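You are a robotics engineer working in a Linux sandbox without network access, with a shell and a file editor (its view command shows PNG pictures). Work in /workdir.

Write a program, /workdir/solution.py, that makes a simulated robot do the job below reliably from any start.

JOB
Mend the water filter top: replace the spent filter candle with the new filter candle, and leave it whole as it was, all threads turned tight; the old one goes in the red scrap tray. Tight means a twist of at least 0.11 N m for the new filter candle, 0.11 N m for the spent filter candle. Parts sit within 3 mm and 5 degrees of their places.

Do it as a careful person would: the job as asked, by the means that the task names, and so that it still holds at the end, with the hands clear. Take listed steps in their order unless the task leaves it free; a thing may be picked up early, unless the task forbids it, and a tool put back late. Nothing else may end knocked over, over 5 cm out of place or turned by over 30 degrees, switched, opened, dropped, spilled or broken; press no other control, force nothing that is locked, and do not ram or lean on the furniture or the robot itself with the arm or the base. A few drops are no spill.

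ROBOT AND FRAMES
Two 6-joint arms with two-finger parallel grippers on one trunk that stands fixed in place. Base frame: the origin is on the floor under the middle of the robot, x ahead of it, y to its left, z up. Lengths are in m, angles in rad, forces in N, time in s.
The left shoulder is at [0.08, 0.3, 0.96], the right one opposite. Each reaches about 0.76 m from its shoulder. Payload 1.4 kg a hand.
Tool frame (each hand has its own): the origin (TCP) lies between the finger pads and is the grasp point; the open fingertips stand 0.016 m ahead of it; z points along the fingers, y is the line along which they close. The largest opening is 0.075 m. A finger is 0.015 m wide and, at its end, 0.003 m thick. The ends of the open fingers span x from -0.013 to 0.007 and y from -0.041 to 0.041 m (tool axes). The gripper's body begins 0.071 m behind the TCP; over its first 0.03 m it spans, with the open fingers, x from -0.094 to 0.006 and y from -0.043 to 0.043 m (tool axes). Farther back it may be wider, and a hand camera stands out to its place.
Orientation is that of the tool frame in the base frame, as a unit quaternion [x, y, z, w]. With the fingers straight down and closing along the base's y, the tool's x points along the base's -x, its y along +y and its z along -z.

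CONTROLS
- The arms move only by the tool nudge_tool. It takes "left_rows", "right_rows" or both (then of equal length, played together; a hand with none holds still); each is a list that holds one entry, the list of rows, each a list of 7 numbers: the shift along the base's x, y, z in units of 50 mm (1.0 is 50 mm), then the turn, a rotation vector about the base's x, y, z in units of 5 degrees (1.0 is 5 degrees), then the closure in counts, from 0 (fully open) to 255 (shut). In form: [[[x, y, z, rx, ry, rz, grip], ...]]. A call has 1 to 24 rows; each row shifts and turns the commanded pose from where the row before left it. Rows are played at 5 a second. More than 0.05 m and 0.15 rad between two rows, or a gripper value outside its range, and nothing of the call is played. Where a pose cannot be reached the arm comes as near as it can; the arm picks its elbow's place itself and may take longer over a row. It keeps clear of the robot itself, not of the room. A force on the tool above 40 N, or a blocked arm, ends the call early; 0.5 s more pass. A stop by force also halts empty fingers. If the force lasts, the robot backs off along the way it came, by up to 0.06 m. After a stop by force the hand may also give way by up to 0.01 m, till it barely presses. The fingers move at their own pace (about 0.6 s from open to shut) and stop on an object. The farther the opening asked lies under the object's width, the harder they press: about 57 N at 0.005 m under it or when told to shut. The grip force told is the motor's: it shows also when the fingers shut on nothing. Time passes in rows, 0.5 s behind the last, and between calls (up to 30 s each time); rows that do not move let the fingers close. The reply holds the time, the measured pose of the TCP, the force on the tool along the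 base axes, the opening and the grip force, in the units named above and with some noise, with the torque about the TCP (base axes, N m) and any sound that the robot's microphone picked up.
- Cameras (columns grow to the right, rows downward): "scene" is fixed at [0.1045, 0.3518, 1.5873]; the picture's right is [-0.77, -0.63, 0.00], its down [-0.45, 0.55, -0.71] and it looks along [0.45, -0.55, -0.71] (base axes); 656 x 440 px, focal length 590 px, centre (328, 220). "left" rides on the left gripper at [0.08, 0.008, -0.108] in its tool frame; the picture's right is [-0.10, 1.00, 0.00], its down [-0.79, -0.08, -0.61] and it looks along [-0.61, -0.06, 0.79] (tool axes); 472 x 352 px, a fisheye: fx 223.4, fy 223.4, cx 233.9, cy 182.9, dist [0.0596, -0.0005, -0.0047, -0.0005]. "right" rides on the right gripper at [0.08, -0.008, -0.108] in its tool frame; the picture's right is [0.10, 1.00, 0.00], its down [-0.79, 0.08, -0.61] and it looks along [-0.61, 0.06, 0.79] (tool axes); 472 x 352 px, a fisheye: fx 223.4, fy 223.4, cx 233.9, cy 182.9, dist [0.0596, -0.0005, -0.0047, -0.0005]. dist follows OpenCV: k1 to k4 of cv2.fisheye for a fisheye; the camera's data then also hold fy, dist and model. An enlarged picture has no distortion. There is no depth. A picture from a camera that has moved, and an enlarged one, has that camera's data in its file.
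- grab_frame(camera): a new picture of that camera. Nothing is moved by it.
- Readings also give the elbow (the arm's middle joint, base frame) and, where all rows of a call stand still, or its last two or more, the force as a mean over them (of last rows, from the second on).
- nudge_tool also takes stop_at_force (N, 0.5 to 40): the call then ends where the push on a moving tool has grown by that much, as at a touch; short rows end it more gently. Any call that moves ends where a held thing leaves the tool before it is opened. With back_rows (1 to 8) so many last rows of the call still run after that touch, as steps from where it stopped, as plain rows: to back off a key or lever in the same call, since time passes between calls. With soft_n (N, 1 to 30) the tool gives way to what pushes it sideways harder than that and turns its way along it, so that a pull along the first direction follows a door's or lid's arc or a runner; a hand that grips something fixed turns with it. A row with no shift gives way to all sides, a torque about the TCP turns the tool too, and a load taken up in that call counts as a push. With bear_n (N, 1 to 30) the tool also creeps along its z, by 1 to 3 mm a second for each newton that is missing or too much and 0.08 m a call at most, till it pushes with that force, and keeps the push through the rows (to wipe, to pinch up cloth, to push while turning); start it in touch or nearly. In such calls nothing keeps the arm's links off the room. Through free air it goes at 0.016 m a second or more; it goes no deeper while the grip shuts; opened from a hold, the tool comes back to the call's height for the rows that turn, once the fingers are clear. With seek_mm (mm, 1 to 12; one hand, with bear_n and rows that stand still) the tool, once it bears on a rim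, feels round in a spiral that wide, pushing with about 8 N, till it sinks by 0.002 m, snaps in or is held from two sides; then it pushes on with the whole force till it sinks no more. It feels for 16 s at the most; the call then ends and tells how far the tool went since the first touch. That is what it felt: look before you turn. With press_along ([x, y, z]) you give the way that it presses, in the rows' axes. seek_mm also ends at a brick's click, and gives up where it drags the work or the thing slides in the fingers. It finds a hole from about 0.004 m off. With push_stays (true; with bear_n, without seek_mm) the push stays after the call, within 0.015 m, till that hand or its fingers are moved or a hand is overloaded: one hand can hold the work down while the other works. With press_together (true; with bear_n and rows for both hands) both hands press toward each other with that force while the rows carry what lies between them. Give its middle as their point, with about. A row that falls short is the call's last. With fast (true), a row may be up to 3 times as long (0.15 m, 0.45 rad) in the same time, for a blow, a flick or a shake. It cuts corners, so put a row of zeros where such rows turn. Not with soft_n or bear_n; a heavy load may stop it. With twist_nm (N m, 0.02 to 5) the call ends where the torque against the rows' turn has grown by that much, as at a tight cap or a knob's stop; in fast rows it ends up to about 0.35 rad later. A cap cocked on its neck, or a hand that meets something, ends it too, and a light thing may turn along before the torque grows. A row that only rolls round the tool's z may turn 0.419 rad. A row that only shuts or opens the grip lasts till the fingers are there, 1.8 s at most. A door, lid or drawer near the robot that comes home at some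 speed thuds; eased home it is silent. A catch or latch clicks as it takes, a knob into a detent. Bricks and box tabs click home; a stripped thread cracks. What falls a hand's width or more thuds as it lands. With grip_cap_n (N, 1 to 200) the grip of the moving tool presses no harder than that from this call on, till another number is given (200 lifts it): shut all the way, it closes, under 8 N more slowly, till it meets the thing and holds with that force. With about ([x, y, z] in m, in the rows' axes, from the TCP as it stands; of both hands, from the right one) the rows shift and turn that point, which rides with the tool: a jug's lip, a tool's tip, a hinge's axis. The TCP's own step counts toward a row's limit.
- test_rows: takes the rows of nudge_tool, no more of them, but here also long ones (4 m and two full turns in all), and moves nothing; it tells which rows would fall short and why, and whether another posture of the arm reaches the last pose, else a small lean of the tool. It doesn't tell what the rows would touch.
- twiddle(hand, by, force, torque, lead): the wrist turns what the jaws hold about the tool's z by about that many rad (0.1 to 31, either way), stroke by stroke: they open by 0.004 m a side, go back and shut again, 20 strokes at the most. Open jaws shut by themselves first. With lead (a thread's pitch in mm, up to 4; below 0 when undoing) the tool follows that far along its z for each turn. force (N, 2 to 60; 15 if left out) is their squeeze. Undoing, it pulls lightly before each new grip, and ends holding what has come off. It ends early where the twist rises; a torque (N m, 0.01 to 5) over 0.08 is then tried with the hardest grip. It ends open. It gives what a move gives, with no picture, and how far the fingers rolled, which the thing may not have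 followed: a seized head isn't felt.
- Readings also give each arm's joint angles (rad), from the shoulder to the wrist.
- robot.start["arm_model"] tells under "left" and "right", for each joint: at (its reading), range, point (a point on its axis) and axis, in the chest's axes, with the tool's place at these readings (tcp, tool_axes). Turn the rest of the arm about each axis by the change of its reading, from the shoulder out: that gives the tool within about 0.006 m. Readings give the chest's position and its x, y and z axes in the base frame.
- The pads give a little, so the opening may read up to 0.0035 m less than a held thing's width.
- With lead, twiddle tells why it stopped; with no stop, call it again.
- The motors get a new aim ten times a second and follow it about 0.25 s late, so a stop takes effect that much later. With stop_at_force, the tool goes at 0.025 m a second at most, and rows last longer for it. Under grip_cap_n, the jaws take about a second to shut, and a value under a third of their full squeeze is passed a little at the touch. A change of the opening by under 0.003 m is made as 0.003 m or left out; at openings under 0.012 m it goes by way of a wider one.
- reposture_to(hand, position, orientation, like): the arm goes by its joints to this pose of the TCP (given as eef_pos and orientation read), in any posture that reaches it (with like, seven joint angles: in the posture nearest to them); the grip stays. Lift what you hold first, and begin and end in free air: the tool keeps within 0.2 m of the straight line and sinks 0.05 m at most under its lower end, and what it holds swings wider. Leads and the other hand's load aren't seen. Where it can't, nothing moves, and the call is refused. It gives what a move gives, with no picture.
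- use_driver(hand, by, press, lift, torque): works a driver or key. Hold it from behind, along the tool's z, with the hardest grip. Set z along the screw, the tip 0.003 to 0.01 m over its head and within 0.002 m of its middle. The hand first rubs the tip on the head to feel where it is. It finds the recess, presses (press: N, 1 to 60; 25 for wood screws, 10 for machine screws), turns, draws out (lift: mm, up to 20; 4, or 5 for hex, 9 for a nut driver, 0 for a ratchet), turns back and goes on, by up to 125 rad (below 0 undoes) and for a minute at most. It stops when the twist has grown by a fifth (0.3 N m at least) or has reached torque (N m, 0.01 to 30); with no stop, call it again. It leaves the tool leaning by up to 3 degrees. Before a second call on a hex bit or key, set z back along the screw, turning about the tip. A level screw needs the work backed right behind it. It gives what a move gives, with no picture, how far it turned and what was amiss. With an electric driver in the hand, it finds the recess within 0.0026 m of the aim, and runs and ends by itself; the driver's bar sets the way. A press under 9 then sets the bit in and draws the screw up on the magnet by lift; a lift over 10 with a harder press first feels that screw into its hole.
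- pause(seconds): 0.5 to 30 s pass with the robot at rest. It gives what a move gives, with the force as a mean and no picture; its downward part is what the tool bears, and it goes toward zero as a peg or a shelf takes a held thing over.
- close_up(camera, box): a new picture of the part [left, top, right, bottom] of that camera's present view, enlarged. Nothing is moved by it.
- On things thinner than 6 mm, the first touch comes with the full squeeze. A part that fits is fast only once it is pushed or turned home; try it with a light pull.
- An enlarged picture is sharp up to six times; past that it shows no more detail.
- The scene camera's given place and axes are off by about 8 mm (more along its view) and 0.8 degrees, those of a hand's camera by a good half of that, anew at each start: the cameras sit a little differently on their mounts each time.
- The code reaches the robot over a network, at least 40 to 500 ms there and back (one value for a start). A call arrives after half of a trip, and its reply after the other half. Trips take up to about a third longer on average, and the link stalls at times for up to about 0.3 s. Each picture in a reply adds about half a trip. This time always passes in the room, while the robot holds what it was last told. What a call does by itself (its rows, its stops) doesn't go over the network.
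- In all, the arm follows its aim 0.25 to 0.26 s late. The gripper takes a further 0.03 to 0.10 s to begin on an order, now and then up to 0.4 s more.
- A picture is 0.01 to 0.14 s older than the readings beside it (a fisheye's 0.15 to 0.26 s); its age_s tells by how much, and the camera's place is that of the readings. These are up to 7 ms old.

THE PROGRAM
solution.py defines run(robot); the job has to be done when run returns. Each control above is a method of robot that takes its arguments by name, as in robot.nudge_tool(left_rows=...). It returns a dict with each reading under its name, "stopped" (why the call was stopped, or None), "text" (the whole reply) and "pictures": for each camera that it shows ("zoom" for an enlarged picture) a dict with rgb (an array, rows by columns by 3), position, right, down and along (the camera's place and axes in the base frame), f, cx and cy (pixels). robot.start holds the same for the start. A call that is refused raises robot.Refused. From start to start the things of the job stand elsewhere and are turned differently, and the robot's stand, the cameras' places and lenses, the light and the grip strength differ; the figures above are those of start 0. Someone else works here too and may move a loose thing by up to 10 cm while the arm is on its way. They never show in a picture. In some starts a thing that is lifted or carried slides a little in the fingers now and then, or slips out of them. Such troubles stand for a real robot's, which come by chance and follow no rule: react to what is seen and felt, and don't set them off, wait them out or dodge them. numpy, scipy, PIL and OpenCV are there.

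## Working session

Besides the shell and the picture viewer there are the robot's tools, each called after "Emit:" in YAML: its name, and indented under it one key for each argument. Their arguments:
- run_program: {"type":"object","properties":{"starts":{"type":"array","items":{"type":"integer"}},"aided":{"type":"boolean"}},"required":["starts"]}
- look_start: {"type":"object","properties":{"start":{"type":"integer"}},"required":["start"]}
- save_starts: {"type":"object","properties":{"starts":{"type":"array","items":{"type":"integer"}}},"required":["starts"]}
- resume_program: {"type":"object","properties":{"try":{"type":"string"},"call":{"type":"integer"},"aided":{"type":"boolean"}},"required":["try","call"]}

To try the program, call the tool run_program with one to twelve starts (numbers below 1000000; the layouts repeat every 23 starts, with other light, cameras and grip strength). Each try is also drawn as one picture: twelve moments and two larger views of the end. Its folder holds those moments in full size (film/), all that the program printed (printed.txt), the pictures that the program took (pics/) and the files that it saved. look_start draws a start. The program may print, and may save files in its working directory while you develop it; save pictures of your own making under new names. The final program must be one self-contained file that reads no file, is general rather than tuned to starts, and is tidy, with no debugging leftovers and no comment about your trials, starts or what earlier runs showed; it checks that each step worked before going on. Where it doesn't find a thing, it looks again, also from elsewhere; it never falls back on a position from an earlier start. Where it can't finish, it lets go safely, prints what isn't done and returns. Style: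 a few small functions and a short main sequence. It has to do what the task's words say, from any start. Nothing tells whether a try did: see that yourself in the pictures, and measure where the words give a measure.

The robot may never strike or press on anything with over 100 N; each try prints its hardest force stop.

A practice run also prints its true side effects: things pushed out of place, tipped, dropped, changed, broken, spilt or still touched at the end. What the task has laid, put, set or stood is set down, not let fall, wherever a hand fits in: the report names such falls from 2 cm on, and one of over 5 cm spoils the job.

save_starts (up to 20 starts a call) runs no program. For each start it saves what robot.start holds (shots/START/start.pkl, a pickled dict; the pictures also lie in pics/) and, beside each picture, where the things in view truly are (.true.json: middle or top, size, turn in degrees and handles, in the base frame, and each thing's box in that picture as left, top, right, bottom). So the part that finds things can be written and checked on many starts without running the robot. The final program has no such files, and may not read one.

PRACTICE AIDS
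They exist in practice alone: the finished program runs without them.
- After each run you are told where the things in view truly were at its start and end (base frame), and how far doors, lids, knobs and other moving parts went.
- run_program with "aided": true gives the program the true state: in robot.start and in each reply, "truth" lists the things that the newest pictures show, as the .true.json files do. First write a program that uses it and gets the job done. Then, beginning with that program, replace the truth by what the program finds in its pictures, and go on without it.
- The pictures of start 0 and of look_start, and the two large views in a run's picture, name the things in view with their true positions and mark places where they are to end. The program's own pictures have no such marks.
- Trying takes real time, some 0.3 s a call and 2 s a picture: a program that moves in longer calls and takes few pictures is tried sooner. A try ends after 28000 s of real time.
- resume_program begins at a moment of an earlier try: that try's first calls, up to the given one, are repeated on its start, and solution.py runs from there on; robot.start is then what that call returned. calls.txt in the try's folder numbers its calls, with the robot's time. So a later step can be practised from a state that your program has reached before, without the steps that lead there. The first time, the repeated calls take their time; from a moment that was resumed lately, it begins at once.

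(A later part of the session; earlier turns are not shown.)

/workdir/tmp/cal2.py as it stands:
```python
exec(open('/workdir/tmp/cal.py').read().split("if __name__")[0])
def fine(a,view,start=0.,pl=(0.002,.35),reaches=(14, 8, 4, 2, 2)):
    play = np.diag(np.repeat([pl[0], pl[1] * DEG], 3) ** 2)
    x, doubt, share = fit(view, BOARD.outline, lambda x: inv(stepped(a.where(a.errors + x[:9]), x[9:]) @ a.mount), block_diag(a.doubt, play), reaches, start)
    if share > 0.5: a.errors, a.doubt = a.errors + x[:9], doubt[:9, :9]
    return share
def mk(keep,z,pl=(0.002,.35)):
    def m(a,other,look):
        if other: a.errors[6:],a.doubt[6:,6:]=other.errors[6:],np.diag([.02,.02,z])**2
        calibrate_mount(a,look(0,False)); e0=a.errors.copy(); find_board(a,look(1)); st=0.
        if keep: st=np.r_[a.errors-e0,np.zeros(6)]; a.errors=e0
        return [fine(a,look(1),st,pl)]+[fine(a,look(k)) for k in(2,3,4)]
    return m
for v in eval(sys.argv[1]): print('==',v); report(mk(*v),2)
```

```bash
cd /workdir && cat tmp/cal3.py; cat tmp/ed.py; cat dev/mk.sh; cat dev/inj0.py; cat dev/ma.sh; ls runs | tail -30
```

```text
exec(open('/workdir/tmp/cal2.py').read().split("def mk")[0])
def mk(xy,z,passes,order=(2,3,4),reaches=(14,8,4,2,2)):
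    def m(a,other,look):
        if other: a.errors[6:],a.doubt[6:,6:]=other.errors[6:],np.diag([xy,xy,z])**2
        else: a.doubt[8,8]=.01**2
        calibrate_mount(a,look(0,False)); e0,d0=a.errors.copy(),a.doubt.copy(); find_board(a,look(1))
        for p in range(passes):
            best=a.errors; a.errors,a.doubt=e0,d0; S=[]
            for n,k in enumerate(order): S.append(fine(a,look(k),np.r_[(best-a.errors)*(p>0 or n==0),np.zeros(6)],reaches=reaches))
        return S
    return m
for v in eval(sys.argv[1]): print('==',v); report(mk(*v),2)
def sub(f,a,b):
    f='/workdir/src/'+{'a':'a_geom','b':'b_arm','c':'c_vision','d':'d_parts','e':'e_job'}[f]+'.py'
    s=open(f).read(); assert s.count(a)==1,(f,a,s.count(a)); open(f,'w').write(s.replace(a,b))
cd /workdir; cat src/[a-e]_*.py ${1:+dev/$1.py} > solution.py; python3 -m py_compile solution.py; wc -l solution.py

# ---- injected slips
_TRAYS=[(.532,-.123),(.516,.066),(.426,.114),(.502,-.084),(.547,-.108),(.41,.018),(.596,-.148),(.431,-.011),(.493,-.172),(.477,.004),(.421,.029),(.417,.002)]
_PLAN=[
 [('lift_out',LID,1,.03,1),('scrap',SPENT,-1,.045,0),('put_back',DISH,-1,.03,1)],
 [('lift_out',DISH,1,.03,1),('fetch',FRESH,1,.04,0),('put_back',LID,-1,.03,1)],
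 [('lift_out',CAGE,1,.04,1),('scrap',SPENT,-1,.07,0),('put_back',CAGE,1,.04,0)],
 [('lift_out',CAGE,-1,.04,0),('unscrew',SPENT,1,.03,1)],
 [('lift_out',DISH,-1,.05,0),('start_thread',FRESH,-1,.025,1)],
 [('lift_out',LID,-1,.05,0),('put_back',CAGE,-1,.06,1)],
 [('scrap',SPENT,0,.085,0),('put_back',DISH,1,.05,0)],
 [('hand_over',FRESH,1,.1,0),('put_back',LID,1,.1,0)],
 [('lift_out',CAGE,1,.09,1),('scrap',SPENT,-1,.03,0),('put_back',CAGE,-1,.03,1)],
 [('unscrew',SPENT,1,.015,1),('put_back',LID,-1,.05,1)],
 [('fetch',FRESH,1,.055,0),('start_thread',FRESH,-1,.05,1)],
 [('scrap',SPENT,0,.1,0),('put_back',CAGE,1,.08,0)],
]
_run2=run
def run(robot):
    import traceback
    t=[x.get('top') or x['centre'] for x in robot.start['truth'] if 'scrap tray' in x['name']][0][:2]
    plan=list(_PLAN[int(np.argmin(norm(np.array(_TRAYS)-t)))]); old=Arm.play
    def play(a,aims,**o):
        if plan and a.load is plan[0][1] and not o:
            task,part,sign,h,inside=plan[0]; st=[f.name for f in traceback.extract_stack()]
            if task in st and not(task=='lift_out' and 'put_back' in st):
                c=a.carried(); A=[a.command]+aims; P=np.array([c[:3,3]+x[:3,3]-a.command[:3,3] for x in A]); r=norm(P[:,:2]-[0,-.2])
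                if sign: H=sign*(P[:,2]-(part.seat if inside else .027*(a.side=='left'))-h); ok=(r<.05)==bool(inside)
                else: H=r-h-.03; ok=r>0
                for i in range(1,len(A)):
                    if H[i-1]<0<=H[i] and ok[i]:
                        del plan[0]; mid=stepped(A[i-1],step(A[i-1],A[i])*(-H[i-1]/(H[i]-H[i-1])))
                        old(a,A[1:i]+[mid]); a.robot.say('INJECT',part.name,a.carried()[:3,3]*1000); print('inject',task,part.name,sign,h)
                        a.grip=float(255*(1-(part.width+.012)/OPEN)); old(a,[mid,mid,mid]+([raised(mid,.03),raised(mid,.06)] if a.side=='left' or sign>=0 else [raised(mid,.02)]))
                        a.target=a.joints(); g=a.gap; a.gap=lambda:0.0; a.robot.say('FELL',a.robot.true(part))
                        ob=globals()['back_off']
                        def bo(arm,places):
                            ob(arm,places)
                            if arm is a: del a.gap; globals()['back_off']=ob
                        globals()['back_off']=bo
                        raise Trouble('injected slip')
        return old(a,aims,**o)
    Arm.play=play
    _run2(robot)
cd /workdir; (for i in ${1:-0 2 4 6 8 10}; do python3 dev/mock.py $i 2>&1 | tail -12; done > tmp/m0.txt) & (for i in ${2:-1 3 5 7 9}; do python3 dev/mock.py $i 2>&1 | tail -12; done > tmp/m1.txt); wait; cat tmp/m0.txt tmp/m1.txt | cut -c1-220 | head -${3:-50}
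017_start75
017_start76
017_start77
017_start78
017_start79
017_start80
018_start100
018_start101
018_start102
018_start103
018_start92
018_start93
018_start94
018_start95
018_start96
018_start97
018_start98
018_start99
019_start115
019_start116
019_start117
019_start118
019_start119
019_start120
019_start121
019_start122
019_start123
019_start124
019_start125
019_start126
```

```bash
cd /workdir && cat dev/rec2.py; cat dev/sum.py; cat dev/d.sh; python3 dev/sum.py 019
```

```text
# ---- development recorder
import pickle as _pk, time as _tm, sys as _sys, traceback as _tb
np.set_printoptions(precision=1, suppress=True, linewidth=220)
_NAMES={'lid':'chamber lid','strainer dish':'strainer dish','candle cage':'candle cage','spent candle':'spent filter candle','new candle':'new filter candle','chamber':'filter chamber','scrap tray':'scrap tray'}
class Rec:
    def __init__(s, robot):
        s._r=robot; s.start=robot.start; s.Refused=robot.Refused; s.log=[('start',{},robot.start,0)]; s.truth={}; s.t0=_tm.time(); s._note(robot.start); s.views=[]; s.fits=[]; s.out=open('dev.txt','w'); s.rd=dict(robot.start); s.snaps=[]
    def _note(s,rep):
        for t in rep.get('truth') or []: s.truth[t['name']]=t
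    def __getattr__(s,name):
        def call(**kw):
            rep=getattr(s._r,name)(**kw); s._note(rep); s.rd.update(rep); s.log.append((name,kw,rep,_tm.time()-s.t0))
            snd=[l for l in rep.get('text','').split('\n') if 'sound' in l or 'heard' in l or 'microphone' in l]
            if rep.get('stopped') or snd: s.say('!!',rep.get('stopped'),snd)
            return rep
        return call
    def say(s,*a):
        st=[f.name for f in _tb.extract_stack()[:-1] if f.name in _TASKS]
        print(len(s.log)-1,'%.0f'%s.rd['time_s'],'.'.join(st),*a,file=s.out,flush=True)
    def true(s,thing):
        t=s.truth.get(_NAMES.get(thing.name)); b=s.truth.get('filter work board')
        if not t or not b or 'centre' not in t: return ''
        return 'T%s y%d t%d'%((np.array(t['centre'])-b['centre']+[0,0,.001])*1000,t['yaw'],t['tilt'])
_TASKS=[k for k,v in list(globals().items()) if callable(v) and getattr(v,'__module__','')==__name__ and k not in('attempt','run','look_from','search','refine','fit','Rec')]
_run=run
def run(robot):
    rec=Rec(robot); G=globals(); state={'depth':0}
    def wrap(name,after,owner=None):
        old=getattr(owner,name) if owner else G[name]
        def new(*a,**k):
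            state['depth']+=name=='search'
            try: r=old(*a,**k)
            finally: state['depth']-=name=='search'
            after(r,*a,**k); return r
        new.__name__=name
        setattr(owner,name,new) if owner else G.__setitem__(name,new)
    def looked(v,arm,**k):
        v.index=len(rec.log)-1; rec.views.append((v.index,'.'.join(f.name for f in _tb.extract_stack() if f.name in _TASKS),arm.side,v.camera,arm.mount,arm.gap()))
    def fitted(r,view,thing,guess,*a,**k):
        if state['depth']: return
        T,s=r; rec.fits.append((view.index,thing.name,T,s,guess if isinstance(guess,np.ndarray) else guess[0],np.packbits(view.usable),dict(rec.truth.get(_NAMES.get(thing.name)) or {})))
        c=apply(T,thing.height/2*UP)*1000; z=T[:3,2]
        rec.say('SEE',thing.name[:7],'%.2f'%s,c,'tilt',z[:2]/DEG if z[2]>.9 else 'az%.0f el%.0f'%(np.arctan2(z[1],z[0])/DEG,np.arcsin(z[2])/DEG),rec.true(thing),rec.true(CHAMBER) if thing not in(CHAMBER,TRAY) and abs(c[1]+200)<60 else '')
    def st(a): return 'at',a.where()[:3,3]*1000,'miss',step(a.where(),a.placed(a.target))[:3]*1000,'e',(a.target-a.joints())/DEG,'F',a.read('contact_force'),'Tz',a.read('torque')[2],'g%.1f'%(a.gap()*1000)
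    wrap('look',looked,Arm); wrap('refine',fitted); wrap('search',fitted)
    def pushed(r,a,*g,**k):
        if _sys._getframe(2).f_code.co_name not in('move','relax'): rec.say('PUSH',k.get('press',''),*st(a))
    wrap('push',pushed,Arm)
    def moved(r,a,*g,**k):
        m=step(a.where(),g[-1])
        if norm(m[:3])>max(min(k.get('within',1),.012),.002) or norm(m[3:])>3*DEG: rec.say('MOVE short',m[:3]*1000,m[3:]/DEG,'room %.2f'%a.room(g[-1]),*st(a))
    wrap('move',moved,Arm)
    wrap('close_on',lambda r,a,p,at,g: rec.say('GRIP',*st(a),'off',step(g,a.hold)[:3]*1000))
    wrap('calibrate_joints',lambda r,a,v: rec.say(a.side,r,a.errors[:6]/DEG,a.errors[6:]*1000))
    wrap('calibrate_mount',lambda r,a,v: rec.say(a.side,r,a.mount[:3,3]*1000))
    wrap('relax',lambda r,a: rec.say('RELAX',a.where()[:3,3]*1000,rec.true(a.load) if a.load else ''),Arm)
    wrap('comes_off',lambda r,a,x: rec.say('OFF',r,*st(a),rec.true(CHAMBER)))
    wrap('insert',lambda r,a,g: rec.say('INS',r,a.carried()[:3,3]*1000,'goal',g[:3,3]*1000,rec.true(a.load),rec.true(CHAMBER),'F',a.read('contact_force')))
    wrap('back_off',lambda r,a,p: rec.say('BACK',a.side,_sys.exc_info()[1]))
    try: _run(rec)
    finally:
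        print('calls',len(rec.log),'pictures',len(rec.views),'time',rec.rd['time_s'],'real %.0f'%(_tm.time()-rec.t0))
        _pk.dump(rec.log,open('log.pkl','wb')); _pk.dump({'views':rec.views,'fits':rec.fits},open('extra.pkl','wb'))
import re,sys,glob,pickle,numpy as np
# one line a try: true end offsets, tightening torques, counts
for d in sorted(glob.glob('/workdir/runs/%s_start*'%sys.argv[1])):
    T={}
    for n,kw,rep,t in pickle.load(open(d+'/log.pkl','rb')):
        for x in rep.get('truth') or []: T[x['name']]=x
    L=open(d+'/dev.txt').read().split('\n'); c=np.array(T['filter chamber']['centre'])
    off=' '.join('%s%s'%(k.split()[-1][:4],((np.array(T[k]['centre'])-c)*1000).round().astype(int)[:2]) for k in('candle cage','strainer dish','chamber lid')).replace('[ ','[').replace('  ',' ')
    tq=[float(re.search(r' e \[(.*?)\]',l).group(1).split()[5]) for l in L if 'tighten.twist PUSH' in l]
    cnt=lambda p:sum(bool(re.search(p,l)) for l in L)
    print(d[-2:],off,'rel',int(T['new filter candle']['yaw']-T['filter chamber']['yaw'])%360,'z',round(T['new filter candle']['centre'][2]*1000-747),'tq',len(tq),tq[-3:],'thr',cnt('start_thread INS'),'off',cnt('unscrew OFF'),
      'fetch',cnt(r'fetch\S* GRIP'),'rounds',[cnt(r'put_back.find SEE '+k) for k in('candle','straine','lid')],'back',cnt('BACK right'))
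# d.sh RUN from to
awk -v a=$2 -v b=$3 '$1>=a && $1<=b' /workdir/runs/$1/dev.txt | sed -E 's/ +/ /g; s/\[ /[/g; s/ \]/]/g; s/\. / /g; s/\.\]/]/g; s/-0 /0 /g' | cut -c1-${4:-230}
15 cage[-1 0] dish[-1 1] lid[-1 0] rel 195 z 48 tq 28 [1.1, 2.1, 2.7] thr 1 off 1 fetch 1 rounds [1, 2, 2] back 3
16 cage[1 1] dish[-1 0] lid[1 2] rel 215 z 48 tq 28 [0.9, 2.0, 2.7] thr 1 off 1 fetch 3 rounds [1, 1, 2] back 3
17 cage[-1 0] dish[-1 0] lid[-1 -1] rel 211 z 48 tq 27 [0.8, 1.6, 2.3] thr 1 off 1 fetch 2 rounds [1, 1, 2] back 3
18 cage[1 -1] dish[-1 0] lid[0 -2] rel 127 z 48 tq 28 [1.2, 2.1, 2.2] thr 1 off 1 fetch 1 rounds [1, 1, 1] back 2
19 cage[-141  4] dish[-125 -142] lid[-144 -340] rel 265 z 127 tq 0 [] thr 0 off 1 fetch 1 rounds [0, 0, 0] back 4
20 cage[1 -1] dish[0 0] lid[2 -1] rel 214 z 48 tq 25 [1.1, 1.6, 1.3] thr 2 off 1 fetch 1 rounds [1, 2, 1] back 3
21 cage[-173  1] dish[-156 -148] lid[-179 -348] rel 291 z 27 tq 0 [] thr 0 off 1 fetch 0 rounds [0, 0, 0] back 3
22 cage[0 0] dish[1 0] lid[2 1] rel 74 z 48 tq 28 [1.2, 1.5, 2.5] thr 1 off 1 fetch 2 rounds [1, 1, 1] back 3
23 cage[0 0] dish[-1 1] lid[1 -1] rel 189 z 48 tq 30 [0.9, 1.6, 2.2] thr 1 off 1 fetch 2 rounds [1, 2, 3] back 3
24 cage[2 0] dish[2 0] lid[2 1] rel 187 z 48 tq 28 [0.9, 1.6, 2.5] thr 1 off 1 fetch 2 rounds [1, 1, 1] back 2
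25 cage[1 0] dish[1 1] lid[1 2] rel 208 z 48 tq 26 [1.2, 1.3, 1.3] thr 1 off 1 fetch 2 rounds [1, 2, 1] back 2
26 cage[0 1] dish[0 1] lid[1 1] rel 246 z 48 tq 27 [0.7, 1.9, 2.4] thr 1 off 1 fetch 1 rounds [1, 1, 1] back 3
```

```bash
cd /workdir && cat tmp/cal2.py; cat tmp/cal.py | head -60
```

```text
exec(open('/workdir/tmp/cal.py').read().split("if __name__")[0])
def fine(a,view,start=0.,pl=(0.002,.35),reaches=(14, 8, 4, 2, 2)):
    play = np.diag(np.repeat([pl[0], pl[1] * DEG], 3) ** 2)
    x, doubt, share = fit(view, BOARD.outline, lambda x: inv(stepped(a.where(a.errors + x[:9]), x[9:]) @ a.mount), block_diag(a.doubt, play), reaches, start)
    if share > 0.5: a.errors, a.doubt = a.errors + x[:9], doubt[:9, :9]
    return share
def mk(keep,z,pl=(0.002,.35)):
    def m(a,other,look):
        if other: a.errors[6:],a.doubt[6:,6:]=other.errors[6:],np.diag([.02,.02,z])**2
        calibrate_mount(a,look(0,False)); e0=a.errors.copy(); find_board(a,look(1)); st=0.
        if keep: st=np.r_[a.errors-e0,np.zeros(6)]; a.errors=e0
        return [fine(a,look(1),st,pl)]+[fine(a,look(k)) for k in(2,3,4)]
    return m
for v in eval(sys.argv[1]): print('==',v); report(mk(*v),2)
exec(open('/workdir/dev/lib.py').read())
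from multiprocessing import Pool
import os
np.set_printoptions(precision=0)
def load(run):
    c='/workdir/tmp/cal_'+run.split('/')[-1]+'.pkl'
    if os.path.exists(c): return pickle.load(open(c,'rb'))
    L=pickle.load(open(run+'/log.pkl','rb')); ex=pickle.load(open(run+'/extra.pkl','rb'))
    B=np.array([t for e in L[:30] for t in e[2].get('truth') or [] if t['name']=='filter work board'][0]['centre'])-[0,0,.001]
    def at(i):
        rd={}
        for e in L[:i]: rd.update({k:v for k,v in e[2].items() if k not in('pictures','truth','text')})
        return rd,list(L[i][2]['pictures'].values())[0]
    D={'start':L[0][2],'B':B}
    for side,name in(('right','lid'),('left','new candle')):
        idx=[i for i,tag,s,*_ in ex['views'] if s==side and 'calibrate' in tag]; sd={i:s for i,tag,s,*_ in ex['views']}
        if len(idx)!=5: continue
        f=[f for f in ex['fits'] if f[1]==name and sd[f[0]]==side and f[3]>.68]
        D[side]=[at(i) for i in idx],(at(f[0][0]),f[0][2],np.array(f[0][6]['centre'])-B,[v[3] for v in ex['views'] if v[0]==f[0][0]][0]) if f else None
    pickle.dump(D,open(c,'wb')); return D
class R0: pass
def evaluate(run,method):
    D=load(run); r=R0(); r.start=D['start']; rd=dict(r.start); arms={s:Arm(r,s,rd) for s in('right','left')}; out={}
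    for side,thing in(('right',LID),('left',FRESH)):
        if side not in D: continue
        a=arms[side]; V,test=D[side]
        def look(k,hide=True):
            rd.update(V[k][0]); v=View(V[k][1],a.where()@a.mount); return hide_hand(v,a) if hide else v
        shares=method(a,arms['right'] if side=='left' else None,look)
        e=np.full(3,np.nan)
        if test:
            rd.update(test[0][0]); T=a.where()@a.mount@inv(test[3])@test[1]; e=(apply(T,thing.height/2*UP)-test[2])*1000
        out[side]=(np.array(shares)*100,(a.errors[6:]+D['B'])*1000,e,a.errors[:6]/DEG)
    return out
def old(a,other,look):
    if other: a.errors[6:],a.doubt[6:,6:]=other.errors[6:],np.eye(3)*0.02**2
    calibrate_mount(a,look(0,False)); find_board(a,look(1)); S=[]
    for k in 2,3,4:
        view=look(k); play = np.diag(np.repeat([0.002, 0.35 * DEG], 3) ** 2)
        x, doubt, share = fit(view, BOARD.outline, lambda x: inv(stepped(a.where(a.errors + x[:9]), x[9:]) @ a.mount), block_diag(a.doubt, play), (14, 8, 4, 2, 2))
        if share > 0.5: a.errors, a.doubt = a.errors + x[:9], doubt[:9, :9]
        S.append(share)
    return S
RUNS=sorted(glob.glob('/workdir/runs/01[5789]_start*')+glob.glob('/workdir/runs/02*_start*'))
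def report(method,n=5):
    global _m; _m=method
    R=Pool(2).map(_ev,RUNS)
    for side in 'right','left':
        X=[(run[14:],*r[side]) for run,r in zip(RUNS,R) if side in r]; S=np.array([x[1] for x in X]); E=np.array([x[3] for x in X]); Bs=np.array([x[2] for x in X])
        print(side,len(X),'share med',np.median(S,0),'min',S.min(0),'base',Bs.mean(0),Bs.std(0),'thing',np.nanmean(E,0).round(1).tolist(),np.nanstd(E,0).round(1).tolist())
        for x in sorted(X,key=lambda x:x[1].min())[:n]: print('   low',*x)
        for x in sorted(X,key=lambda x:-np.nan_to_num(norm(x[3]-np.nanmedian(E,0))))[:n]: print('   far',*x)
def _ev(run): return evaluate(run,_m)
if __name__=='__main__' and len(sys.argv)>1: report(old)
```

```bash
cd /workdir && cat runs/019_start121/printed.txt | cut -c1-400 | head -60; grep -n "INJECT\|BACK\|!!\|FELL" runs/019_start121/dev.txt | cut -c1-250
```

```text
inject scrap spent candle 0 0.085
a pose is out of reach
stopped in row 5 (right hand): the force on the tool passed its limit at 40 N (the readings are from after the stop); the commanded pose is now the measured one
stopped in row 15 (right hand): the arm was blocked (hand on something outside); the commanded pose is now the measured one
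Stopped: stopped in row 15 (right hand): the arm was blocked (hand on something outside); the commanded pose is now the measured one. Not done: put it in the scrap tray; set up the left arm; fit the new candle; screw it tight; put back the cage; put back the dish; put back the lid
calls 238 pictures 33 time 361.7 real 865
65:171 272 scrap.line_up.hover.travel INJECT spent candle [ 25.7 -87.  154.9]
66:172 274 scrap.line_up.hover.travel !! None ['heard: thud']
67:173 274  BACK left a pose is out of reach
69:175 277  BACK right a pose is out of reach
78:212 318 scrap.scrap_fallen.pick.close_on !! stopped in row 5 (right hand): the force on the tool passed its limit at 40 N (the readings are from after the stop); the commanded pose is now the measured one []
79:212 318  BACK left stopped in row 5 (right hand): the force on the tool passed its limit at 40 N (the readings are from after the stop); the commanded pose is now the measured one
80:212 318  BACK right stopped in row 5 (right hand): the force on the tool passed its limit at 40 N (the readings are from after the stop); the commanded pose is now the measured one
90:235 356 scrap.scrap_fallen.pick.close_on !! stopped in row 15 (right hand): the arm was blocked (hand on something outside); the commanded pose is now the measured one []
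91:235 356  BACK left stopped in row 15 (right hand): the arm was blocked (hand on something outside); the commanded pose is now the measured one
92:235 356  BACK right stopped in row 15 (right hand): the arm was blocked (hand on something outside); the commanded pose is now the measured one
```

```bash
cd /workdir && bash dev/d.sh 019_start121 160 240 260; ls runs/019_start121; cat runs/019_start121/calls.txt | sed -n 168,180p | cut -c1-300
```

```text
160 257 unscrew.comes_off RELAX [-3 -205.5 79.6] T[1 -199 54] y4 t0
161 258 unscrew.comes_off PUSH at [-3.4 -204.8 92.8] miss [0.4 -0.7 0.8] e [-0.1 -0.3 0.5 -0.5 0 -0.1] F [-4.5 -0.1 -1.9] Tz 0.03 g51.5
163 260 unscrew.comes_off MOVE short [1.2 -0.3 4.1] [-0.1 -0.7 -0.1] room 0.12 at [-4.2 -205.2 115.5] miss [1.2 -0.3 4.1] e [0 -0.5 0.2 -0.2 0 -0.1] F [-1.3 0.4 -1.8] Tz 0.0 g51.5
165 261 unscrew.comes_off SEE chamber 0.55 [-2.4 -200.6 63.5] tilt [0.6 0.4] T[1 -200 61] y-90 t0 
165 261 unscrew.comes_off SEE chamber 0.39 [-1.7 -200.6 102] tilt [1.4 0.5] T[1 -200 61] y-90 t0 
165 261 unscrew OFF True at [-4.1 -205.2 115.6] miss [1.1 -0.3 4] e [0 -0.5 0.2 -0.2 0 -0.1] F [-1.4 -1 -2.4] Tz 0.01 g51.5 T[1 -200 61] y-90 t0
170 270 scrap.find SEE scrap t 0.93 [47.6 18.5 9.8] tilt [-0.6 -0.3] T[49 12 15] y-163 t0 
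171 272 scrap.line_up.hover.travel INJECT spent candle [25.7 -87 154.9]
172 274 scrap.line_up.hover.travel !! None ['heard: thud']
173 274 BACK left a pose is out of reach
175 277 back_off.let_go MOVE short [3.7 -1.6 -4] [-0.8 6.6 0.1] room -0.33 at [18.4 -87.4 286.4] miss [0.4 -1.9 -6.4] e [-0.3 1.9 -2.2 1.6 -0.2 -0.3] F [3.5 0.7 0.5] Tz 0.04 g64.0
175 277 BACK right a pose is out of reach
179 281 scrap.scrap_fallen.find SEE spent c 0.60 [33.7 -85 25.9] tilt [20.1 5.3] T[32 -88 35] y-60 t0 
183 286 scrap.scrap_fallen.find SEE scrap t 0.90 [48.9 17.6 3.2] tilt [-3 -1.5] T[49 12 15] y-163 t0 
191 297 scrap.scrap_fallen.pick.travel MOVE short [-13.8 -1.3 -49.4] [0 8.9 -0.3] room 0.01 at [40.2 -86.2 125.2] miss [-13.8 -1.3 -49.3] e [-0.1 2.7 1 5.2 0.2 0.3] F [6.4 2.8 24.1] Tz -0.06 g64.0
193 298 scrap.scrap_fallen.pick SEE spent c 0.40 [13.5 -84.2 26] tilt [20.5 4.6] T[33 -85 35] y-52 t0 
200 306 scrap.scrap_fallen.pick.travel MOVE short [-14.7 0 -46] [0.2 6.7 -0.2] room -0.03 at [20.7 -86.3 122] miss [-14.2 0 -45.5] e [0 2.6 1 4.6 0 -0.1] F [9.6 3.9 25.8] Tz 0.16 g64.0
202 307 scrap.scrap_fallen.pick SEE spent c 0.53 [3.6 -74.3 24.2] tilt [19.4 5.7] T[38 -71 34] y-55 t22 
209 315 scrap.scrap_fallen.pick.travel MOVE short [-15.8 0.6 -46.1] [0.6 5.9 -0.3] room -0.05 at [12.7 -77.7 120.1] miss [-15.1 0.6 -45.4] e [0.2 2.7 1.1 4.6 0.2 0.2] F [9.7 1.8 25.3] Tz 0.19 g64.4
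211 316 scrap.scrap_fallen.pick SEE spent c 0.42 [9.5 -69.8 20.8] tilt [19.5 5.5] T[38 -70 34] y-56 t22 
212 318 scrap.scrap_fallen.pick.close_on !! stopped in row 5 (right hand): the force on the tool passed its limit at 40 N (the readings are from after the stop); the commanded pose is now the measured one []
212 318 BACK left stopped in row 5 (right hand): the force on the tool passed its limit at 40 N (the readings are from after the stop); the commanded pose is now the measured one
212 318 BACK right stopped in row 5 (right hand): the force on the tool passed its limit at 40 N (the readings are from after the stop); the commanded pose is now the measured one
213 323 scrap.scrap_fallen.find.travel MOVE short [31.7 4.6 57.5] [0.8 -12 5.3] room 0.20 at [-21.7 -108 145.6] miss [31.7 4.6 57.5] e [0.4 -3.9 -5.7 -2.2 -0.7 -4.7] F [-6.2 -0.3 -1.5] Tz 0.01 g64.0
214 324 scrap.scrap_fallen.find MOVE short [8.3 2.6 11.5] [-0.2 -2.6 1.6] room 0.20 at [0.7 -96.1 191.5] miss [8.3 2.6 11.5] e [0.3 0.2 -2.6 -0.1 0.1 -1.4] F [0.7 -0.7 -0.7] Tz 0.0 g64.0
216 325 scrap.scrap_fallen.find SEE spent c 0.62 [23.3 -67.6 37.2] tilt [-19.1 0.6] T[34 -65 34] y-64 t21 
217 327 scrap.scrap_fallen.find.find.travel MOVE short [8.9 0.1 16.9] [0.6 -3.4 1.1] room 0.12 at [-18.2 -80.5 185.6] miss [8.9 0.1 16.9] e [-0.1 -0.8 -2.2 -0.4 -0.3 -1.1] F [-2.8 0.1 -0.2] Tz -0.03 g64.0
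220 329 scrap.scrap_fallen.find.find SEE spent c 0.64 [19.2 -69.5 41.7] tilt [-19.6 -1.6] T[34 -65 34] y-64 t21 
221 331 scrap.scrap_fallen.find.travel MOVE short [10.6 -2.3 14.5] [0.9 -3.2 -0.2] room 0.36 at [-14.7 -7 189.3] miss [10.6 -2.3 14.5] e [-0.7 -0.9 -1.2 -1.2 -0.2 -0.4] F [-1.4 -0.7 -1.8] Tz 0.01 g64.0
224 333 scrap.scrap_fallen.find SEE scrap t 0.86 [48.3 23.5 3.2] tilt [-3.2 -1] T[49 17 15] y-165 t0 
232 351 scrap.scrap_fallen.pick.travel MOVE short [48.4 -1.3 -22.2] [-6.1 43.6 8.9] room -0.89 at [-25.5 -68.4 122.3] miss [2.7 -5.5 -26.8] e [-0.3 2.5 1.1 -2.5 1.2 -0.1] F [-5.4 6.2 23] Tz 0.01 g63.2
234 352 scrap.scrap_fallen.pick SEE spent c 0.46 [20.1 -70.9 46.5] tilt [-18 -2.1] T[36 -66 34] y-63 t22 
235 356 scrap.scrap_fallen.pick.close_on !! stopped in row 15 (right hand): the arm was blocked (hand on something outside); the commanded pose is now the measured one []
235 356 BACK left stopped in row 15 (right hand): the arm was blocked (hand on something outside); the commanded pose is now the measured one
235 356 BACK right stopped in row 15 (right hand): the arm was blocked (hand on something outside); the commanded pose is now the measured one
237 362 withdraw.travel MOVE short [-10.2 30.1 17.5] [5.6 0 -1.2] room 0.02 at [-240.3 -179.9 255.3] miss [-10.2 30.1 17.5] e [2.5 -1.8 -2.2 4.3 -5.5 3.8] F [1.1 0.6 1.1] Tz -0.01 g64.0
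calls.txt
dev.txt
extra.pkl
film
film.png
log.pkl
pics
printed.txt
solution.py
168 269.2 s nudge_tool
169 270.3 s pause
170 270.4 s grab_frame
171 271.6 s nudge_tool
172 273.6 s nudge_tool
173 274.5 s reposture_to
174 275.3 s nudge_tool
175 276.7 s nudge_tool
176 279.0 s nudge_tool
177 280.2 s nudge_tool
178 281.3 s pause
179 281.4 s grab_frame
180 283.3 s nudge_tool
```

```bash
cd /workdir && grep -n "scrap" runs/019_start116/dev.txt | sed -E 's/ +/ /g' | cut -c1-260; echo; grep -h "scrap.*MOVE short" runs/01[789]_start*/dev.txt | sed -E 's/ +/ /g' | cut -c1-150 | awk '{print}' | head -60; cat dev/mock.py
```

```text
5:22 30 survey.find SEE scrap t 0.88 [16.5 82.9 14. ] tilt [1. 0.] T[19. 76. 15.] y-76 t0 
65:186 291 scrap.find SEE scrap t 0.92 [17.4 85.2 11.4] tilt [ 0.7 -0.2] T[19. 76. 15.] y-76 t0 
66:193 302 scrap.line_up.hover.travel MOVE short [82.7 70.7 -9.1] [ 8.5 -9.6 -0.1] room -0.17 at [-69.1 11.5 168.6] miss [2.5 2.6 5.3] e [-0. 0.2 -1.7 0.3 -0.2 -0.1] F [-2.1 -1.7 -2.5] Tz -0.02 g51.7
67:195 304 scrap.line_up.hover.check_hold SEE spent c 0.76 [-69.9 10.6 144. ] tilt [8.6 8.2] T[-64. 8. 141.] y-60 t13 
68:195 304 scrap.line_up SEE scrap t 0.90 [18.6 85.2 8.1] tilt [-0.4 0.1] T[19. 76. 15.] y-76 t0 
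69:196 306 scrap MOVE short [ 86.3 68.8 -16. ] [11.9 0. 14.2] room -0.15 at [-76.4 20.7 126.8] miss [2.2 0.9 6.7] e [ 0.2 -1.2 0.9 -0.6 0.9 -0. ] F [ 0.7 1.7 -1.4] Tz 0.02 g51.7
70:203 318 scrap.set_down MOVE short [ 9.7 8.2 10.9] [-2.9 2.9 -2.6] room -0.13 at [ 0.3 81.2 64.9] miss [ 6.7 4.6 10.2] e [-0.1 0.2 -2.1 -0.3 0.1 -0. ] F [ 1.2 0.9 -0.6] Tz 0.04 g51.7
71:204 320 scrap.set_down PUSH 1 at [13.4 91.8 67.7] miss [-6.3 -5.7 -8.5] e [ 0.1 -1.6 4.6 -1.1 0.1 0. ] F [-2.2 -1.8 -1. ] Tz -0.01 g51.7
72:205 321 scrap.set_down RELAX [12. 90.6 61.9] T[29. 85. 34.] y-61 t22
73:209 324 scrap.set_down SEE spent c 0.86 [20.9 82.9 39.8] tilt [-20.7 1.7] T[27. 78. 34.] y-63 t22 

186 286 scrap.set_down.let_go MOVE short [ -8.1 -2.9 -14.8] [-1. 2.3 -0.1] room 0.49 at [-17.8 -1. 124.1] miss [ -8.1 -2.9 -14.8] e [ 0.1 1. 1.1 0.5 -
171 335 scrap.line_up.hover.travel MOVE short [4. 3.9 1.5] [-5.7 6.7 0. ] room -0.16 at [ 11.5 79.3 159.3] miss [-0.4 0.1 -0.6] e [-0. 0.3 -0.5 0.4 0.
174 339 scrap MOVE short [ 2.5 2.3 -2. ] [-4.9 4.2 -2.4] room -0.13 at [ 6.5 86.2 114.9] miss [-0.5 -1.2 -3. ] e [ 0.2 -3.4 7.8 -4.3 0.8 -0.1] F [-0.7
177 344 scrap.set_down MOVE short [ 0.7 1.4 -2.8] [-3.9 4.1 -1.9] room -0.10 at [ 8.2 87.1 80.8] miss [-1.7 -1.4 -3.4] e [ 0. -0.4 1.5 -0.4 -0. 0. ] F
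181 351 scrap.set_down.let_go MOVE short [ -4.5 -4.1 -17.6] [-2.9 3.1 -0.4] room -0.03 at [ 14.4 93.2 134.2] miss [ -5.1 -4.9 -17.9] e [-0. 0.7 1.9 0.
186 291 scrap.line_up.hover.travel MOVE short [1.8 1.6 0.3] [-2.5 2.3 -0. ] room -0.06 at [-77.7 131. 161.5] miss [ 0.4 -0. -0.5] e [-0.1 0.5 -0.9 0.5
190 296 scrap.set_down MOVE short [0.4 0.9 8.1] [ 0.7 -0.5 -0. ] room 0.09 at [-86.3 133.6 69.8] miss [0.4 0.9 8.1] e [-0. -1.9 2.1 -1.1 0.1 -0. ] F [
177 274 scrap.line_up.hover.travel MOVE short [0.8 0.9 4. ] [ 0.1 -0.2 0.1] room 0.49 at [-50.9 78.3 154.9] miss [0.8 0.9 4. ] e [ 0. -0.1 -0.7 0.5 -0
183 295 scrap.set_down.let_go MOVE short [ 1.8 1.5 14.9] [ 0.4 -0.7 0.1] room 0.17 at [-0.7 58. 93.3] miss [ 1.8 1.5 14.9] e [ 0. -0.3 -2.5 2.1 -0. -0
187 294 scrap.line_up.hover.travel MOVE short [10.6 2.8 14.2] [-0.5 0.6 -0. ] room -0.06 at [ 33.8 12.4 145.4] miss [ 8.4 2.2 13.4] e [ 0.1 0.1 -2.8 -
190 298 scrap MOVE short [11.2 1.9 15.2] [-0.6 -0.2 -1.3] room -0.06 at [36.5 19.5 97.7] miss [ 9.4 1. 14.6] e [-0. -0.3 -2.2 -0.3 0.9 -0.1] F [-3.5 -
196 305 scrap.set_down MOVE short [2.9 1.4 2.6] [-0.1 0.9 -0.4] room -0.03 at [44.8 20. 75.2] miss [2. 0.9 2.4] e [-0. -0.3 0.1 -0.4 -0.1 -0.1] F [-0.
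175 274 scrap.line_up.hover.travel MOVE short [ 0. -0.3 -3.9] [-0.1 0.3 -0.2] room 0.41 at [-79.3 117.6 164.8] miss [ 0. -0.3 -3.9] e [-0.1 0.4 0.2 -0
170 275 scrap.line_up.hover.travel MOVE short [ 2.3 0.7 -3.3] [-0.1 0.3 -0.3] room 0.62 at [-37.5 113.6 163.2] miss [ 2.3 0.7 -3.3] e [-0.2 0.9 -0.9 0
183 282 scrap.line_up.hover.travel MOVE short [4.3 6.1 4.2] [-5.6 6.3 -0.1] room -0.16 at [ 9.4 77. 155. ] miss [-0.1 2.3 2.1] e [ 0.2 0.8 -2.1 0.9 0.
186 285 scrap MOVE short [ 4.5 1.8 -0.9] [-4.7 4.1 -2.6] room -0.13 at [ 2.3 85.4 112.6] miss [ 1.6 -1.7 -2. ] e [ 0. -1.1 3. -1.9 0.7 -0.2] F [-0.4 0
187 286 scrap.set_down MOVE short [-0.6 -1.1 -2.8] [-4.4 4.4 -2.3] room -0.10 at [ 7.4 88.4 79.5] miss [-3. -3.9 -3.4] e [-0. -0.1 0.7 0.7 0.2 0.3] F 
182 284 scrap.line_up.hover.travel MOVE short [1.2 2. 1.4] [-2.7 2.5 0.2] room -0.07 at [-79.6 130.1 158.9] miss [-0.3 0.2 0.4] e [ 0. 0.6 -1.3 0.8 -0
186 289 scrap.set_down MOVE short [-0.2 -3.3 -2.3] [-0.7 0. -0. ] room 0.11 at [-89.8 135.6 79.4] miss [-0.2 -3.3 -2.3] e [-0. -0.2 1.1 -0.2 0.4 -0.1]
165 302 scrap.line_up.hover.travel MOVE short [ 0.6 -1.7 -3.5] [-0.3 0.8 -0. ] room 0.00 at [ -3.7 58.3 162.1] miss [ 0.6 -1.7 -3.5] e [-0.3 2.7 -4.7 
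170 312 scrap.line_up.hover.travel MOVE short [-0.3 1.2 6.7] [ 0.6 -0.3 -0.3] room 0.53 at [-96.5 131.8 152.2] miss [-0.3 1.2 6.7] e [ 0. -0.7 -0.2 0.
179 364 scrap.line_up.hover.travel MOVE short [2.3 1.4 1.9] [-1. 3.2 0.3] room -0.06 at [ 41.8 15.5 158.7] miss [0.2 0.7 1. ] e [ 0. 0.2 -0.5 0.2 -0.1
202 355 scrap.line_up.hover.travel MOVE short [ 1.9 -0.4 -3.7] [ 0.2 0.2 -0.4] room 0.39 at [-20.3 -9.6 163.8] miss [ 1.9 -0.4 -3.7] e [-0.2 0.7 -0.3 
193 302 scrap.line_up.hover.travel MOVE short [82.7 70.7 -9.1] [ 8.5 -9.6 -0.1] room -0.17 at [-69.1 11.5 168.6] miss [2.5 2.6 5.3] e [-0. 0.2 -1.7 0.
196 306 scrap MOVE short [ 86.3 68.8 -16. ] [11.9 0. 14.2] room -0.15 at [-76.4 20.7 126.8] miss [2.2 0.9 6.7] e [ 0.2 -1.2 0.9 -0.6 0.9 -0. ] F [ 0.7
203 318 scrap.set_down MOVE short [ 9.7 8.2 10.9] [-2.9 2.9 -2.6] room -0.13 at [ 0.3 81.2 64.9] miss [ 6.7 4.6 10.2] e [-0.1 0.2 -2.1 -0.3 0.1 -0. ] 
191 355 scrap.line_up.hover.travel MOVE short [0.5 2.1 1.7] [-2.4 2.1 -0.2] room -0.06 at [-79.6 130.5 156.5] miss [-1. 0.3 0.9] e [ 0.1 -0.8 1.4 -0.7
254 414 scrap.line_up.hover.travel MOVE short [ 1.4 -1.2 4.5] [ 0.4 -0.4 -0.1] room 0.49 at [-52.2 83.4 152.8] miss [ 1.4 -1.2 4.5] e [-0.2 -0.5 -0. -
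189 289 scrap.line_up.hover.travel MOVE short [ 1. 0.6 -3.8] [-0.2 0.4 0. ] room 0.11 at [ -7.6 54.9 161.5] miss [ 1. 0.6 -3.8] e [-0. 1.6 -2.2 1.1 0.
186 321 scrap.line_up.hover.travel MOVE short [ 2.7 -0.3 1.6] [ 0.4 -0.2 0.2] room 0.54 at [-99.6 133.6 158.1] miss [ 2.7 -0.3 1.6] e [-0.3 -0. -0.3 -
191 297 scrap.scrap_fallen.pick.travel MOVE short [-13.8 -1.3 -49.4] [ 0. 8.9 -0.3] room 0.01 at [ 40.2 -86.2 125.2] miss [-13.8 -1.3 -49.3] e [-0.1 2
200 306 scrap.scrap_fallen.pick.travel MOVE short [-14.7 -0. -46. ] [ 0.2 6.7 -0.2] room -0.03 at [ 20.7 -86.3 122. ] miss [-14.2 -0. -45.5] e [-0. 2.
209 315 scrap.scrap_fallen.pick.travel MOVE short [-15.8 0.6 -46.1] [ 0.6 5.9 -0.3] room -0.05 at [ 12.7 -77.7 120.1] miss [-15.1 0.6 -45.4] e [0.2 2.
213 323 scrap.scrap_fallen.find.travel MOVE short [31.7 4.6 57.5] [ 0.8 -12. 5.3] room 0.20 at [ -21.7 -108. 145.6] miss [31.7 4.6 57.5] e [ 0.4 -3.9 
214 324 scrap.scrap_fallen.find MOVE short [ 8.3 2.6 11.5] [-0.2 -2.6 1.6] room 0.20 at [ 0.7 -96.1 191.5] miss [ 8.3 2.6 11.5] e [ 0.3 0.2 -2.6 -0.1 
217 327 scrap.scrap_fallen.find.find.travel MOVE short [ 8.9 0.1 16.9] [ 0.6 -3.4 1.1] room 0.12 at [-18.2 -80.5 185.6] miss [ 8.9 0.1 16.9] e [-0.1 -
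221 331 scrap.scrap_fallen.find.travel MOVE short [10.6 -2.3 14.5] [ 0.9 -3.2 -0.2] room 0.36 at [-14.7 -7. 189.3] miss [10.6 -2.3 14.5] e [-0.7 -0.9 
232 351 scrap.scrap_fallen.pick.travel MOVE short [ 48.4 -1.3 -22.2] [-6.1 43.6 8.9] room -0.89 at [-25.5 -68.4 122.3] miss [ 2.7 -5.5 -26.8] e [-0.3 
187 308 scrap.line_up.hover.travel MOVE short [ 2.1 -1.1 2.2] [-0. -0.4 -0.3] room 0.68 at [-12.8 -6.9 157.1] miss [ 2.1 -1.1 2.2] e [-0.1 -0.1 -0.4 0
197 386 scrap.scrap_fallen.pick.travel MOVE short [11.5 3.4 2.9] [-7.7 22.3 -0.2] room -0.44 at [-23.2 -73.8 90.1] miss [-0.6 -0.8 -4. ] e [-0. 0.1 0.
206 405 scrap.scrap_fallen.pick.travel MOVE short [14.5 5. 9.2] [-8.2 24.2 -0.3] room -0.48 at [-14.9 -72.5 87.4] miss [1.2 0.3 1.9] e [-0.1 0.2 -0.8 
215 427 scrap.scrap_fallen.pick.close_on MOVE short [13.7 3.4 3.1] [-7.2 20.7 -0.4] room -0.41 at [-14.1 -71.1 43.9] miss [ 1.4 -0.8 -1.3] e [-0.1 0.2
223 444 scrap.scrap_fallen.hover.travel MOVE short [ 9.9 7.3 14.3] [-8. 9.9 2.5] room -0.26 at [-51.5 107.6 82.9] miss [ 2.8 2.2 11. ] e [-0. -0.8 -1.
232 462 scrap.scrap_fallen.set_down MOVE short [12.6 10. 4.3] [-6.7 8.7 2.6] room -0.24 at [-49.5 107.3 49.3] miss [3.6 3.2 3.7] e [ 0. 0.7 -2.5 0.6 0
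236 470 scrap.scrap_fallen.set_down.let_go MOVE short [-10.4 -10. 5.3] [-4. 4.5 -0.5] room -0.05 at [-41.8 116.8 89.4] miss [ 3.2 2. -2.3] e [-0.1 2.6
247 488 scrap.scrap_fallen.find.travel MOVE short [ -5.6 -3.4 -11.6] [-1.5 1.6 -0. ] room 0.16 at [-34. 102.6 213.3] miss [ -5.6 -3.4 -11.6] e [ 0.2 0
import sys,pickle,json,glob,os
import numpy as np
from scipy.spatial.transform import Rotation
G={'__name__':'sol'}
for f in sorted(glob.glob('/workdir/src/[a-e]_*.py')): exec(compile(open(f).read(),f,'exec'),G)
globals().update({k:v for k,v in G.items() if k[0]!='_' and k!='run'})
import traceback
G['FRICTION']=FRICTION*0; G['STIFFNESS']=np.array([1e6]*5+[10])
class Refused(Exception): pass
def hand(gap):
    P=[]
    for s in(1,-1):
        for t in np.linspace(0,1,12):
            for x in np.linspace(.006,-.005-.06*t,5):
                for y in (gap/2,gap/2+.003+.033*t*t): P.append([x,s*y,.016-.087*t])
    P+=[[x,y,z] for x in np.linspace(-.094,.006,10) for y in np.linspace(-.043,.043,7) for z in(-.071,-.1)]
    P+=[[x,y,z] for x in(.02,.04,.06,.08,.1) for y in(-.02,.02) for z in(-.1,-.13)]
    P+=[[-.044+.035*np.cos(a),.035*np.sin(a),z] for a in np.arange(0,6.2,1) for z in(-.13,-.17,-.22)]
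    return np.array(P)
def stack(): return '.'.join(f.name for f in traceback.extract_stack() if f.filename.endswith(('e_job.py','d_parts.py')) and f.name not in('run','attempt','<lambda>'))
class Mock:
    Refused=Refused
    def __init__(s,B,tray,new):
        s.start=pickle.load(open('/workdir/shots/0/start.pkl','rb')); s.st={k:v for k,v in s.start.items() if k not in('pictures','arm_model')}; s.B=np.r_[B,.747]
        s.a={h:Arm(s,h,s.st) for h in('left','right')}
        for a in s.a.values(): a.errors[6:]=-s.B; a.held=None
        s.w={CHAMBER:pose((0,-.2,0)),TRAY:pose((*tray[:2],0),tray[2]*DEG*UP),FRESH:resting(np.r_[new[:2],0],new[2]*DEG)}
        for p in(LID,DISH,CAGE,SPENT): s.w[p]=pose((0,-.2,p.seat))
        s.thread={SPENT:1080.}; s.notes={}; s.n=0; s.tm={}; s.t1=0; s.pics=0
    def note(s,k,v):
        k=stack()+' '+k; s.notes[k]=max(s.notes.get(k,0),v)
    def nudge_tool(s,**kw):
        s.n+=1
        for h,a in s.a.items():
            if h+'_rows' not in kw: continue
            rows=kw[h+'_rows'][0]; assert 1<=len(rows)<=24
            for k,r in enumerate(rows):
                d=np.array(r[:6])*np.repeat([.05,np.radians(5)],3)
                if np.linalg.norm(d[:3])>.05 or np.linalg.norm(d[3:])>.15: raise Refused(f'row {k+1}')
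                a.command=stepped(a.command,d); before=a.where(); goal=pose(-s.B)@a.command; p=a.held
                if p and p in s.thread:
                    s.thread[p]-=step(before,goal)[5]/DEG
                    if s.thread[p]<0 and p is SPENT: del s.thread[p]
                    else: goal[2,3]=before[2,3]
                elif p:
                    c=goal@a.H; low=p.seat+.006*(p is FRESH) if norm(c[:2,3]-[0,-.2])<.02 else -.012*(abs(c[1,3])>.44)
                    if c[2,2]>.8 and c[2,3]<low: goal[2,3]+=low-c[2,3]
                q,room=a.solve(goal,a.joints())
                if room<-1e-3: s.note('short',-room)
                if p is FRESH and s.thread.get(p,0)>1080: q=q+[0,0,0,0,0,.025]; a.lag=1
                T=a.chain(q)[0]; s.st[h+'_joint angles']=list(np.insert(q,2,0)); s.st[h+'_eef_pos']=list(T[:3,3]); s.st[h+'_orientation']=list(Rotation.from_matrix(T[:3,:3]).as_quat())
                gap=.075*(1-r[6]/255); W=a.where()
                if gap<.01 and not p:
                    for t,P in s.w.items():
                        c=apply(inv(P)@W@inv(PAD),np.zeros(3))
                        if isinstance(t,Part) and t.width and norm(c[:2])<.005 and (abs(c[2]-t.grip[2,3]+.008)<.005 or t in(FRESH,SPENT) and .025<c[2]<.06): a.held=p=t; a.H=inv(W)@P
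                if gap>.01: a.held=p=None
                if p:
                    gap=p.width; s.w[p]=W@a.H
                    if p is FRESH and p not in s.thread and norm(s.w[p][:3,3]-[0,-.2,.0135])<.01: s.thread[p]=0
                s.st[h+'_finger_gap']=gap; s.st['time_s']+=.2
                P=apply(W,hand(gap))
                if p: P=np.vstack([P,apply(s.w[p],np.vstack([circle(*c,np.arange(12)*np.pi/6) for c in p.corners]))]); 
                n=len(hand(gap))
                r_=norm(P[:,:2]-[0,-.2]); m=(abs(r_-.084)<.005)&(P[:,2]<.126)
                if p in(LID,DISH) and norm(s.w[p][:2,3]-[0,-.2])<.006: m[n:]=0
                if m.any(): s.note('rim',.126-P[m,2].min())
                m=(P[:,0]>.18)&(abs(P[:,1])<.22)&(P[:,2]<.26)
                if m.any(): s.note('leaflet',P[m,0].max()-.18)
                m=(P[:,1]>.48)&(P[:,2]<.1)&(P[:,0]>-.08)
                if m.any(): s.note('basket',P[m,1].max()-.48)
                if P[:n,2].min()<.002: s.note('floor',.002-P[:n,2].min())
                for t in(LID,DISH,CAGE,SPENT):
                    if t is p or t.name in CUR: continue
                    c=apply(inv(s.w[t]),P); m=(norm(c[:,:2])<t.radius+.003)&(c[:,2]>0)&(c[:,2]<t.height+.003)
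                    if m.any() and norm(s.w[t][:2,3]-W[:2,3])>.03: s.note('hit '+t.name,t.height+.003-c[m,2].min())
                o=s.a['left' if h=='right' else 'right']; Q=apply(o.where(),hand(o.gap()))
                if norm(o.where()[:3,3]-W[:3,3])<.4:
                    from scipy.spatial.distance import cdist
                    d=cdist(P[:n],Q).min()
                    if d<.015: s.note('hands',.015-d)
        s.st['time_s']+=.8; k=stack().split('.')[0]; s.tm[k]=s.tm.get(k,0)+s.st['time_s']-s.t1; s.t1=s.st['time_s']
        s.st['right_contact_force']=[0,0,-7 if s.a['right'].held in s.thread else -1]
        return dict(s.st,pictures={},stopped=None,text='')
    def grab_frame(s,camera): s.pics+=1; return {'pictures':{camera:s.start['pictures'][camera]},'stopped':None}
    def pause(s,**kw): s.st['time_s']+=1; return dict(s.st,pictures={},text='',stopped=None)
CUR=[]
def true_pose(thing,guess):
    T=M.w[thing]
    if thing is TRAY: return T
    return min((T@pose(turn=a*DEG*UP) for a in range(0,360,1)),key=lambda A:-np.trace(A[:3,:3].T@guess[:3,:3]))
def vis(view,thing,T):
    S=inv(view.camera)@T; o=thing.outline(inv(S)[:3,3]); f=view.sees(view.pixels(apply(S,o[:,:3]))).mean()
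    if f<.5: M.note('unseen '+thing.name,1-f)
    return f
def m_refine(view,thing,guess,doubt=None,reaches=None): T=true_pose(thing,guess); vis(view,thing,T); return T,.9
def m_search(view,thing,guesses):
    g=max(guesses,key=lambda g:g[:3,2]@M.w[thing][:3,2]); T=true_pose(thing,g); return T,.9*(vis(view,thing,T)>.25)
def m_board(arm,view): arm.errors[6:]=-M.B
G.update(refine=m_refine,search=m_search,find_board=m_board,calibrate_mount=lambda a,v:True,calibrate_joints=lambda a,v:True)
L=[((.547,-.11),(-.015,-.013,-24),(-.042,.255,13)),((.497,-.01),(.019,.076,-76),(-.019,.27,141)),((.497,-.01),(-.071,.124,47),(-.037,.309,96)),((.547,-.16),(-.045,.076,-179),(-.04,.215,-102)),((.547,-.16),(0,.052,7),(-.022,.328,-118)),((.497,-.11),(-.087,.128,-80),(-.013,.308,-46)),((.547,-.16),(.049,.012,-164),(-.049,.277,-151)),((.397,-.06),(.034,.049,131),(.011,.326,-18)),((.497,-.16),(-.004,-.012,-158),(.005,.224,17)),((.547,-.11),(-.07,.114,139),(-.002,.27,94)),((.547,-.01),(.05,.13,0),(.03,.22,90))]
for i in map(int,sys.argv[1:]):
    B,t,n=L[i]; M=Mock(B,t,(n[0],n[1],n[2]+90)); G['run'](M)
    print('==',i,'time %.0f'%M.st['time_s'],'calls',M.n,'pics',M.pics,{t.name[:5]:(T[:3,3]*1000).round().tolist() for t,T in M.w.items() if t not in(TRAY,CHAMBER)})
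    if i==0: print({k:round(v) for k,v in M.tm.items()})
    for k,v in M.notes.items(): print('   ',k,'%.3f'%v)
```

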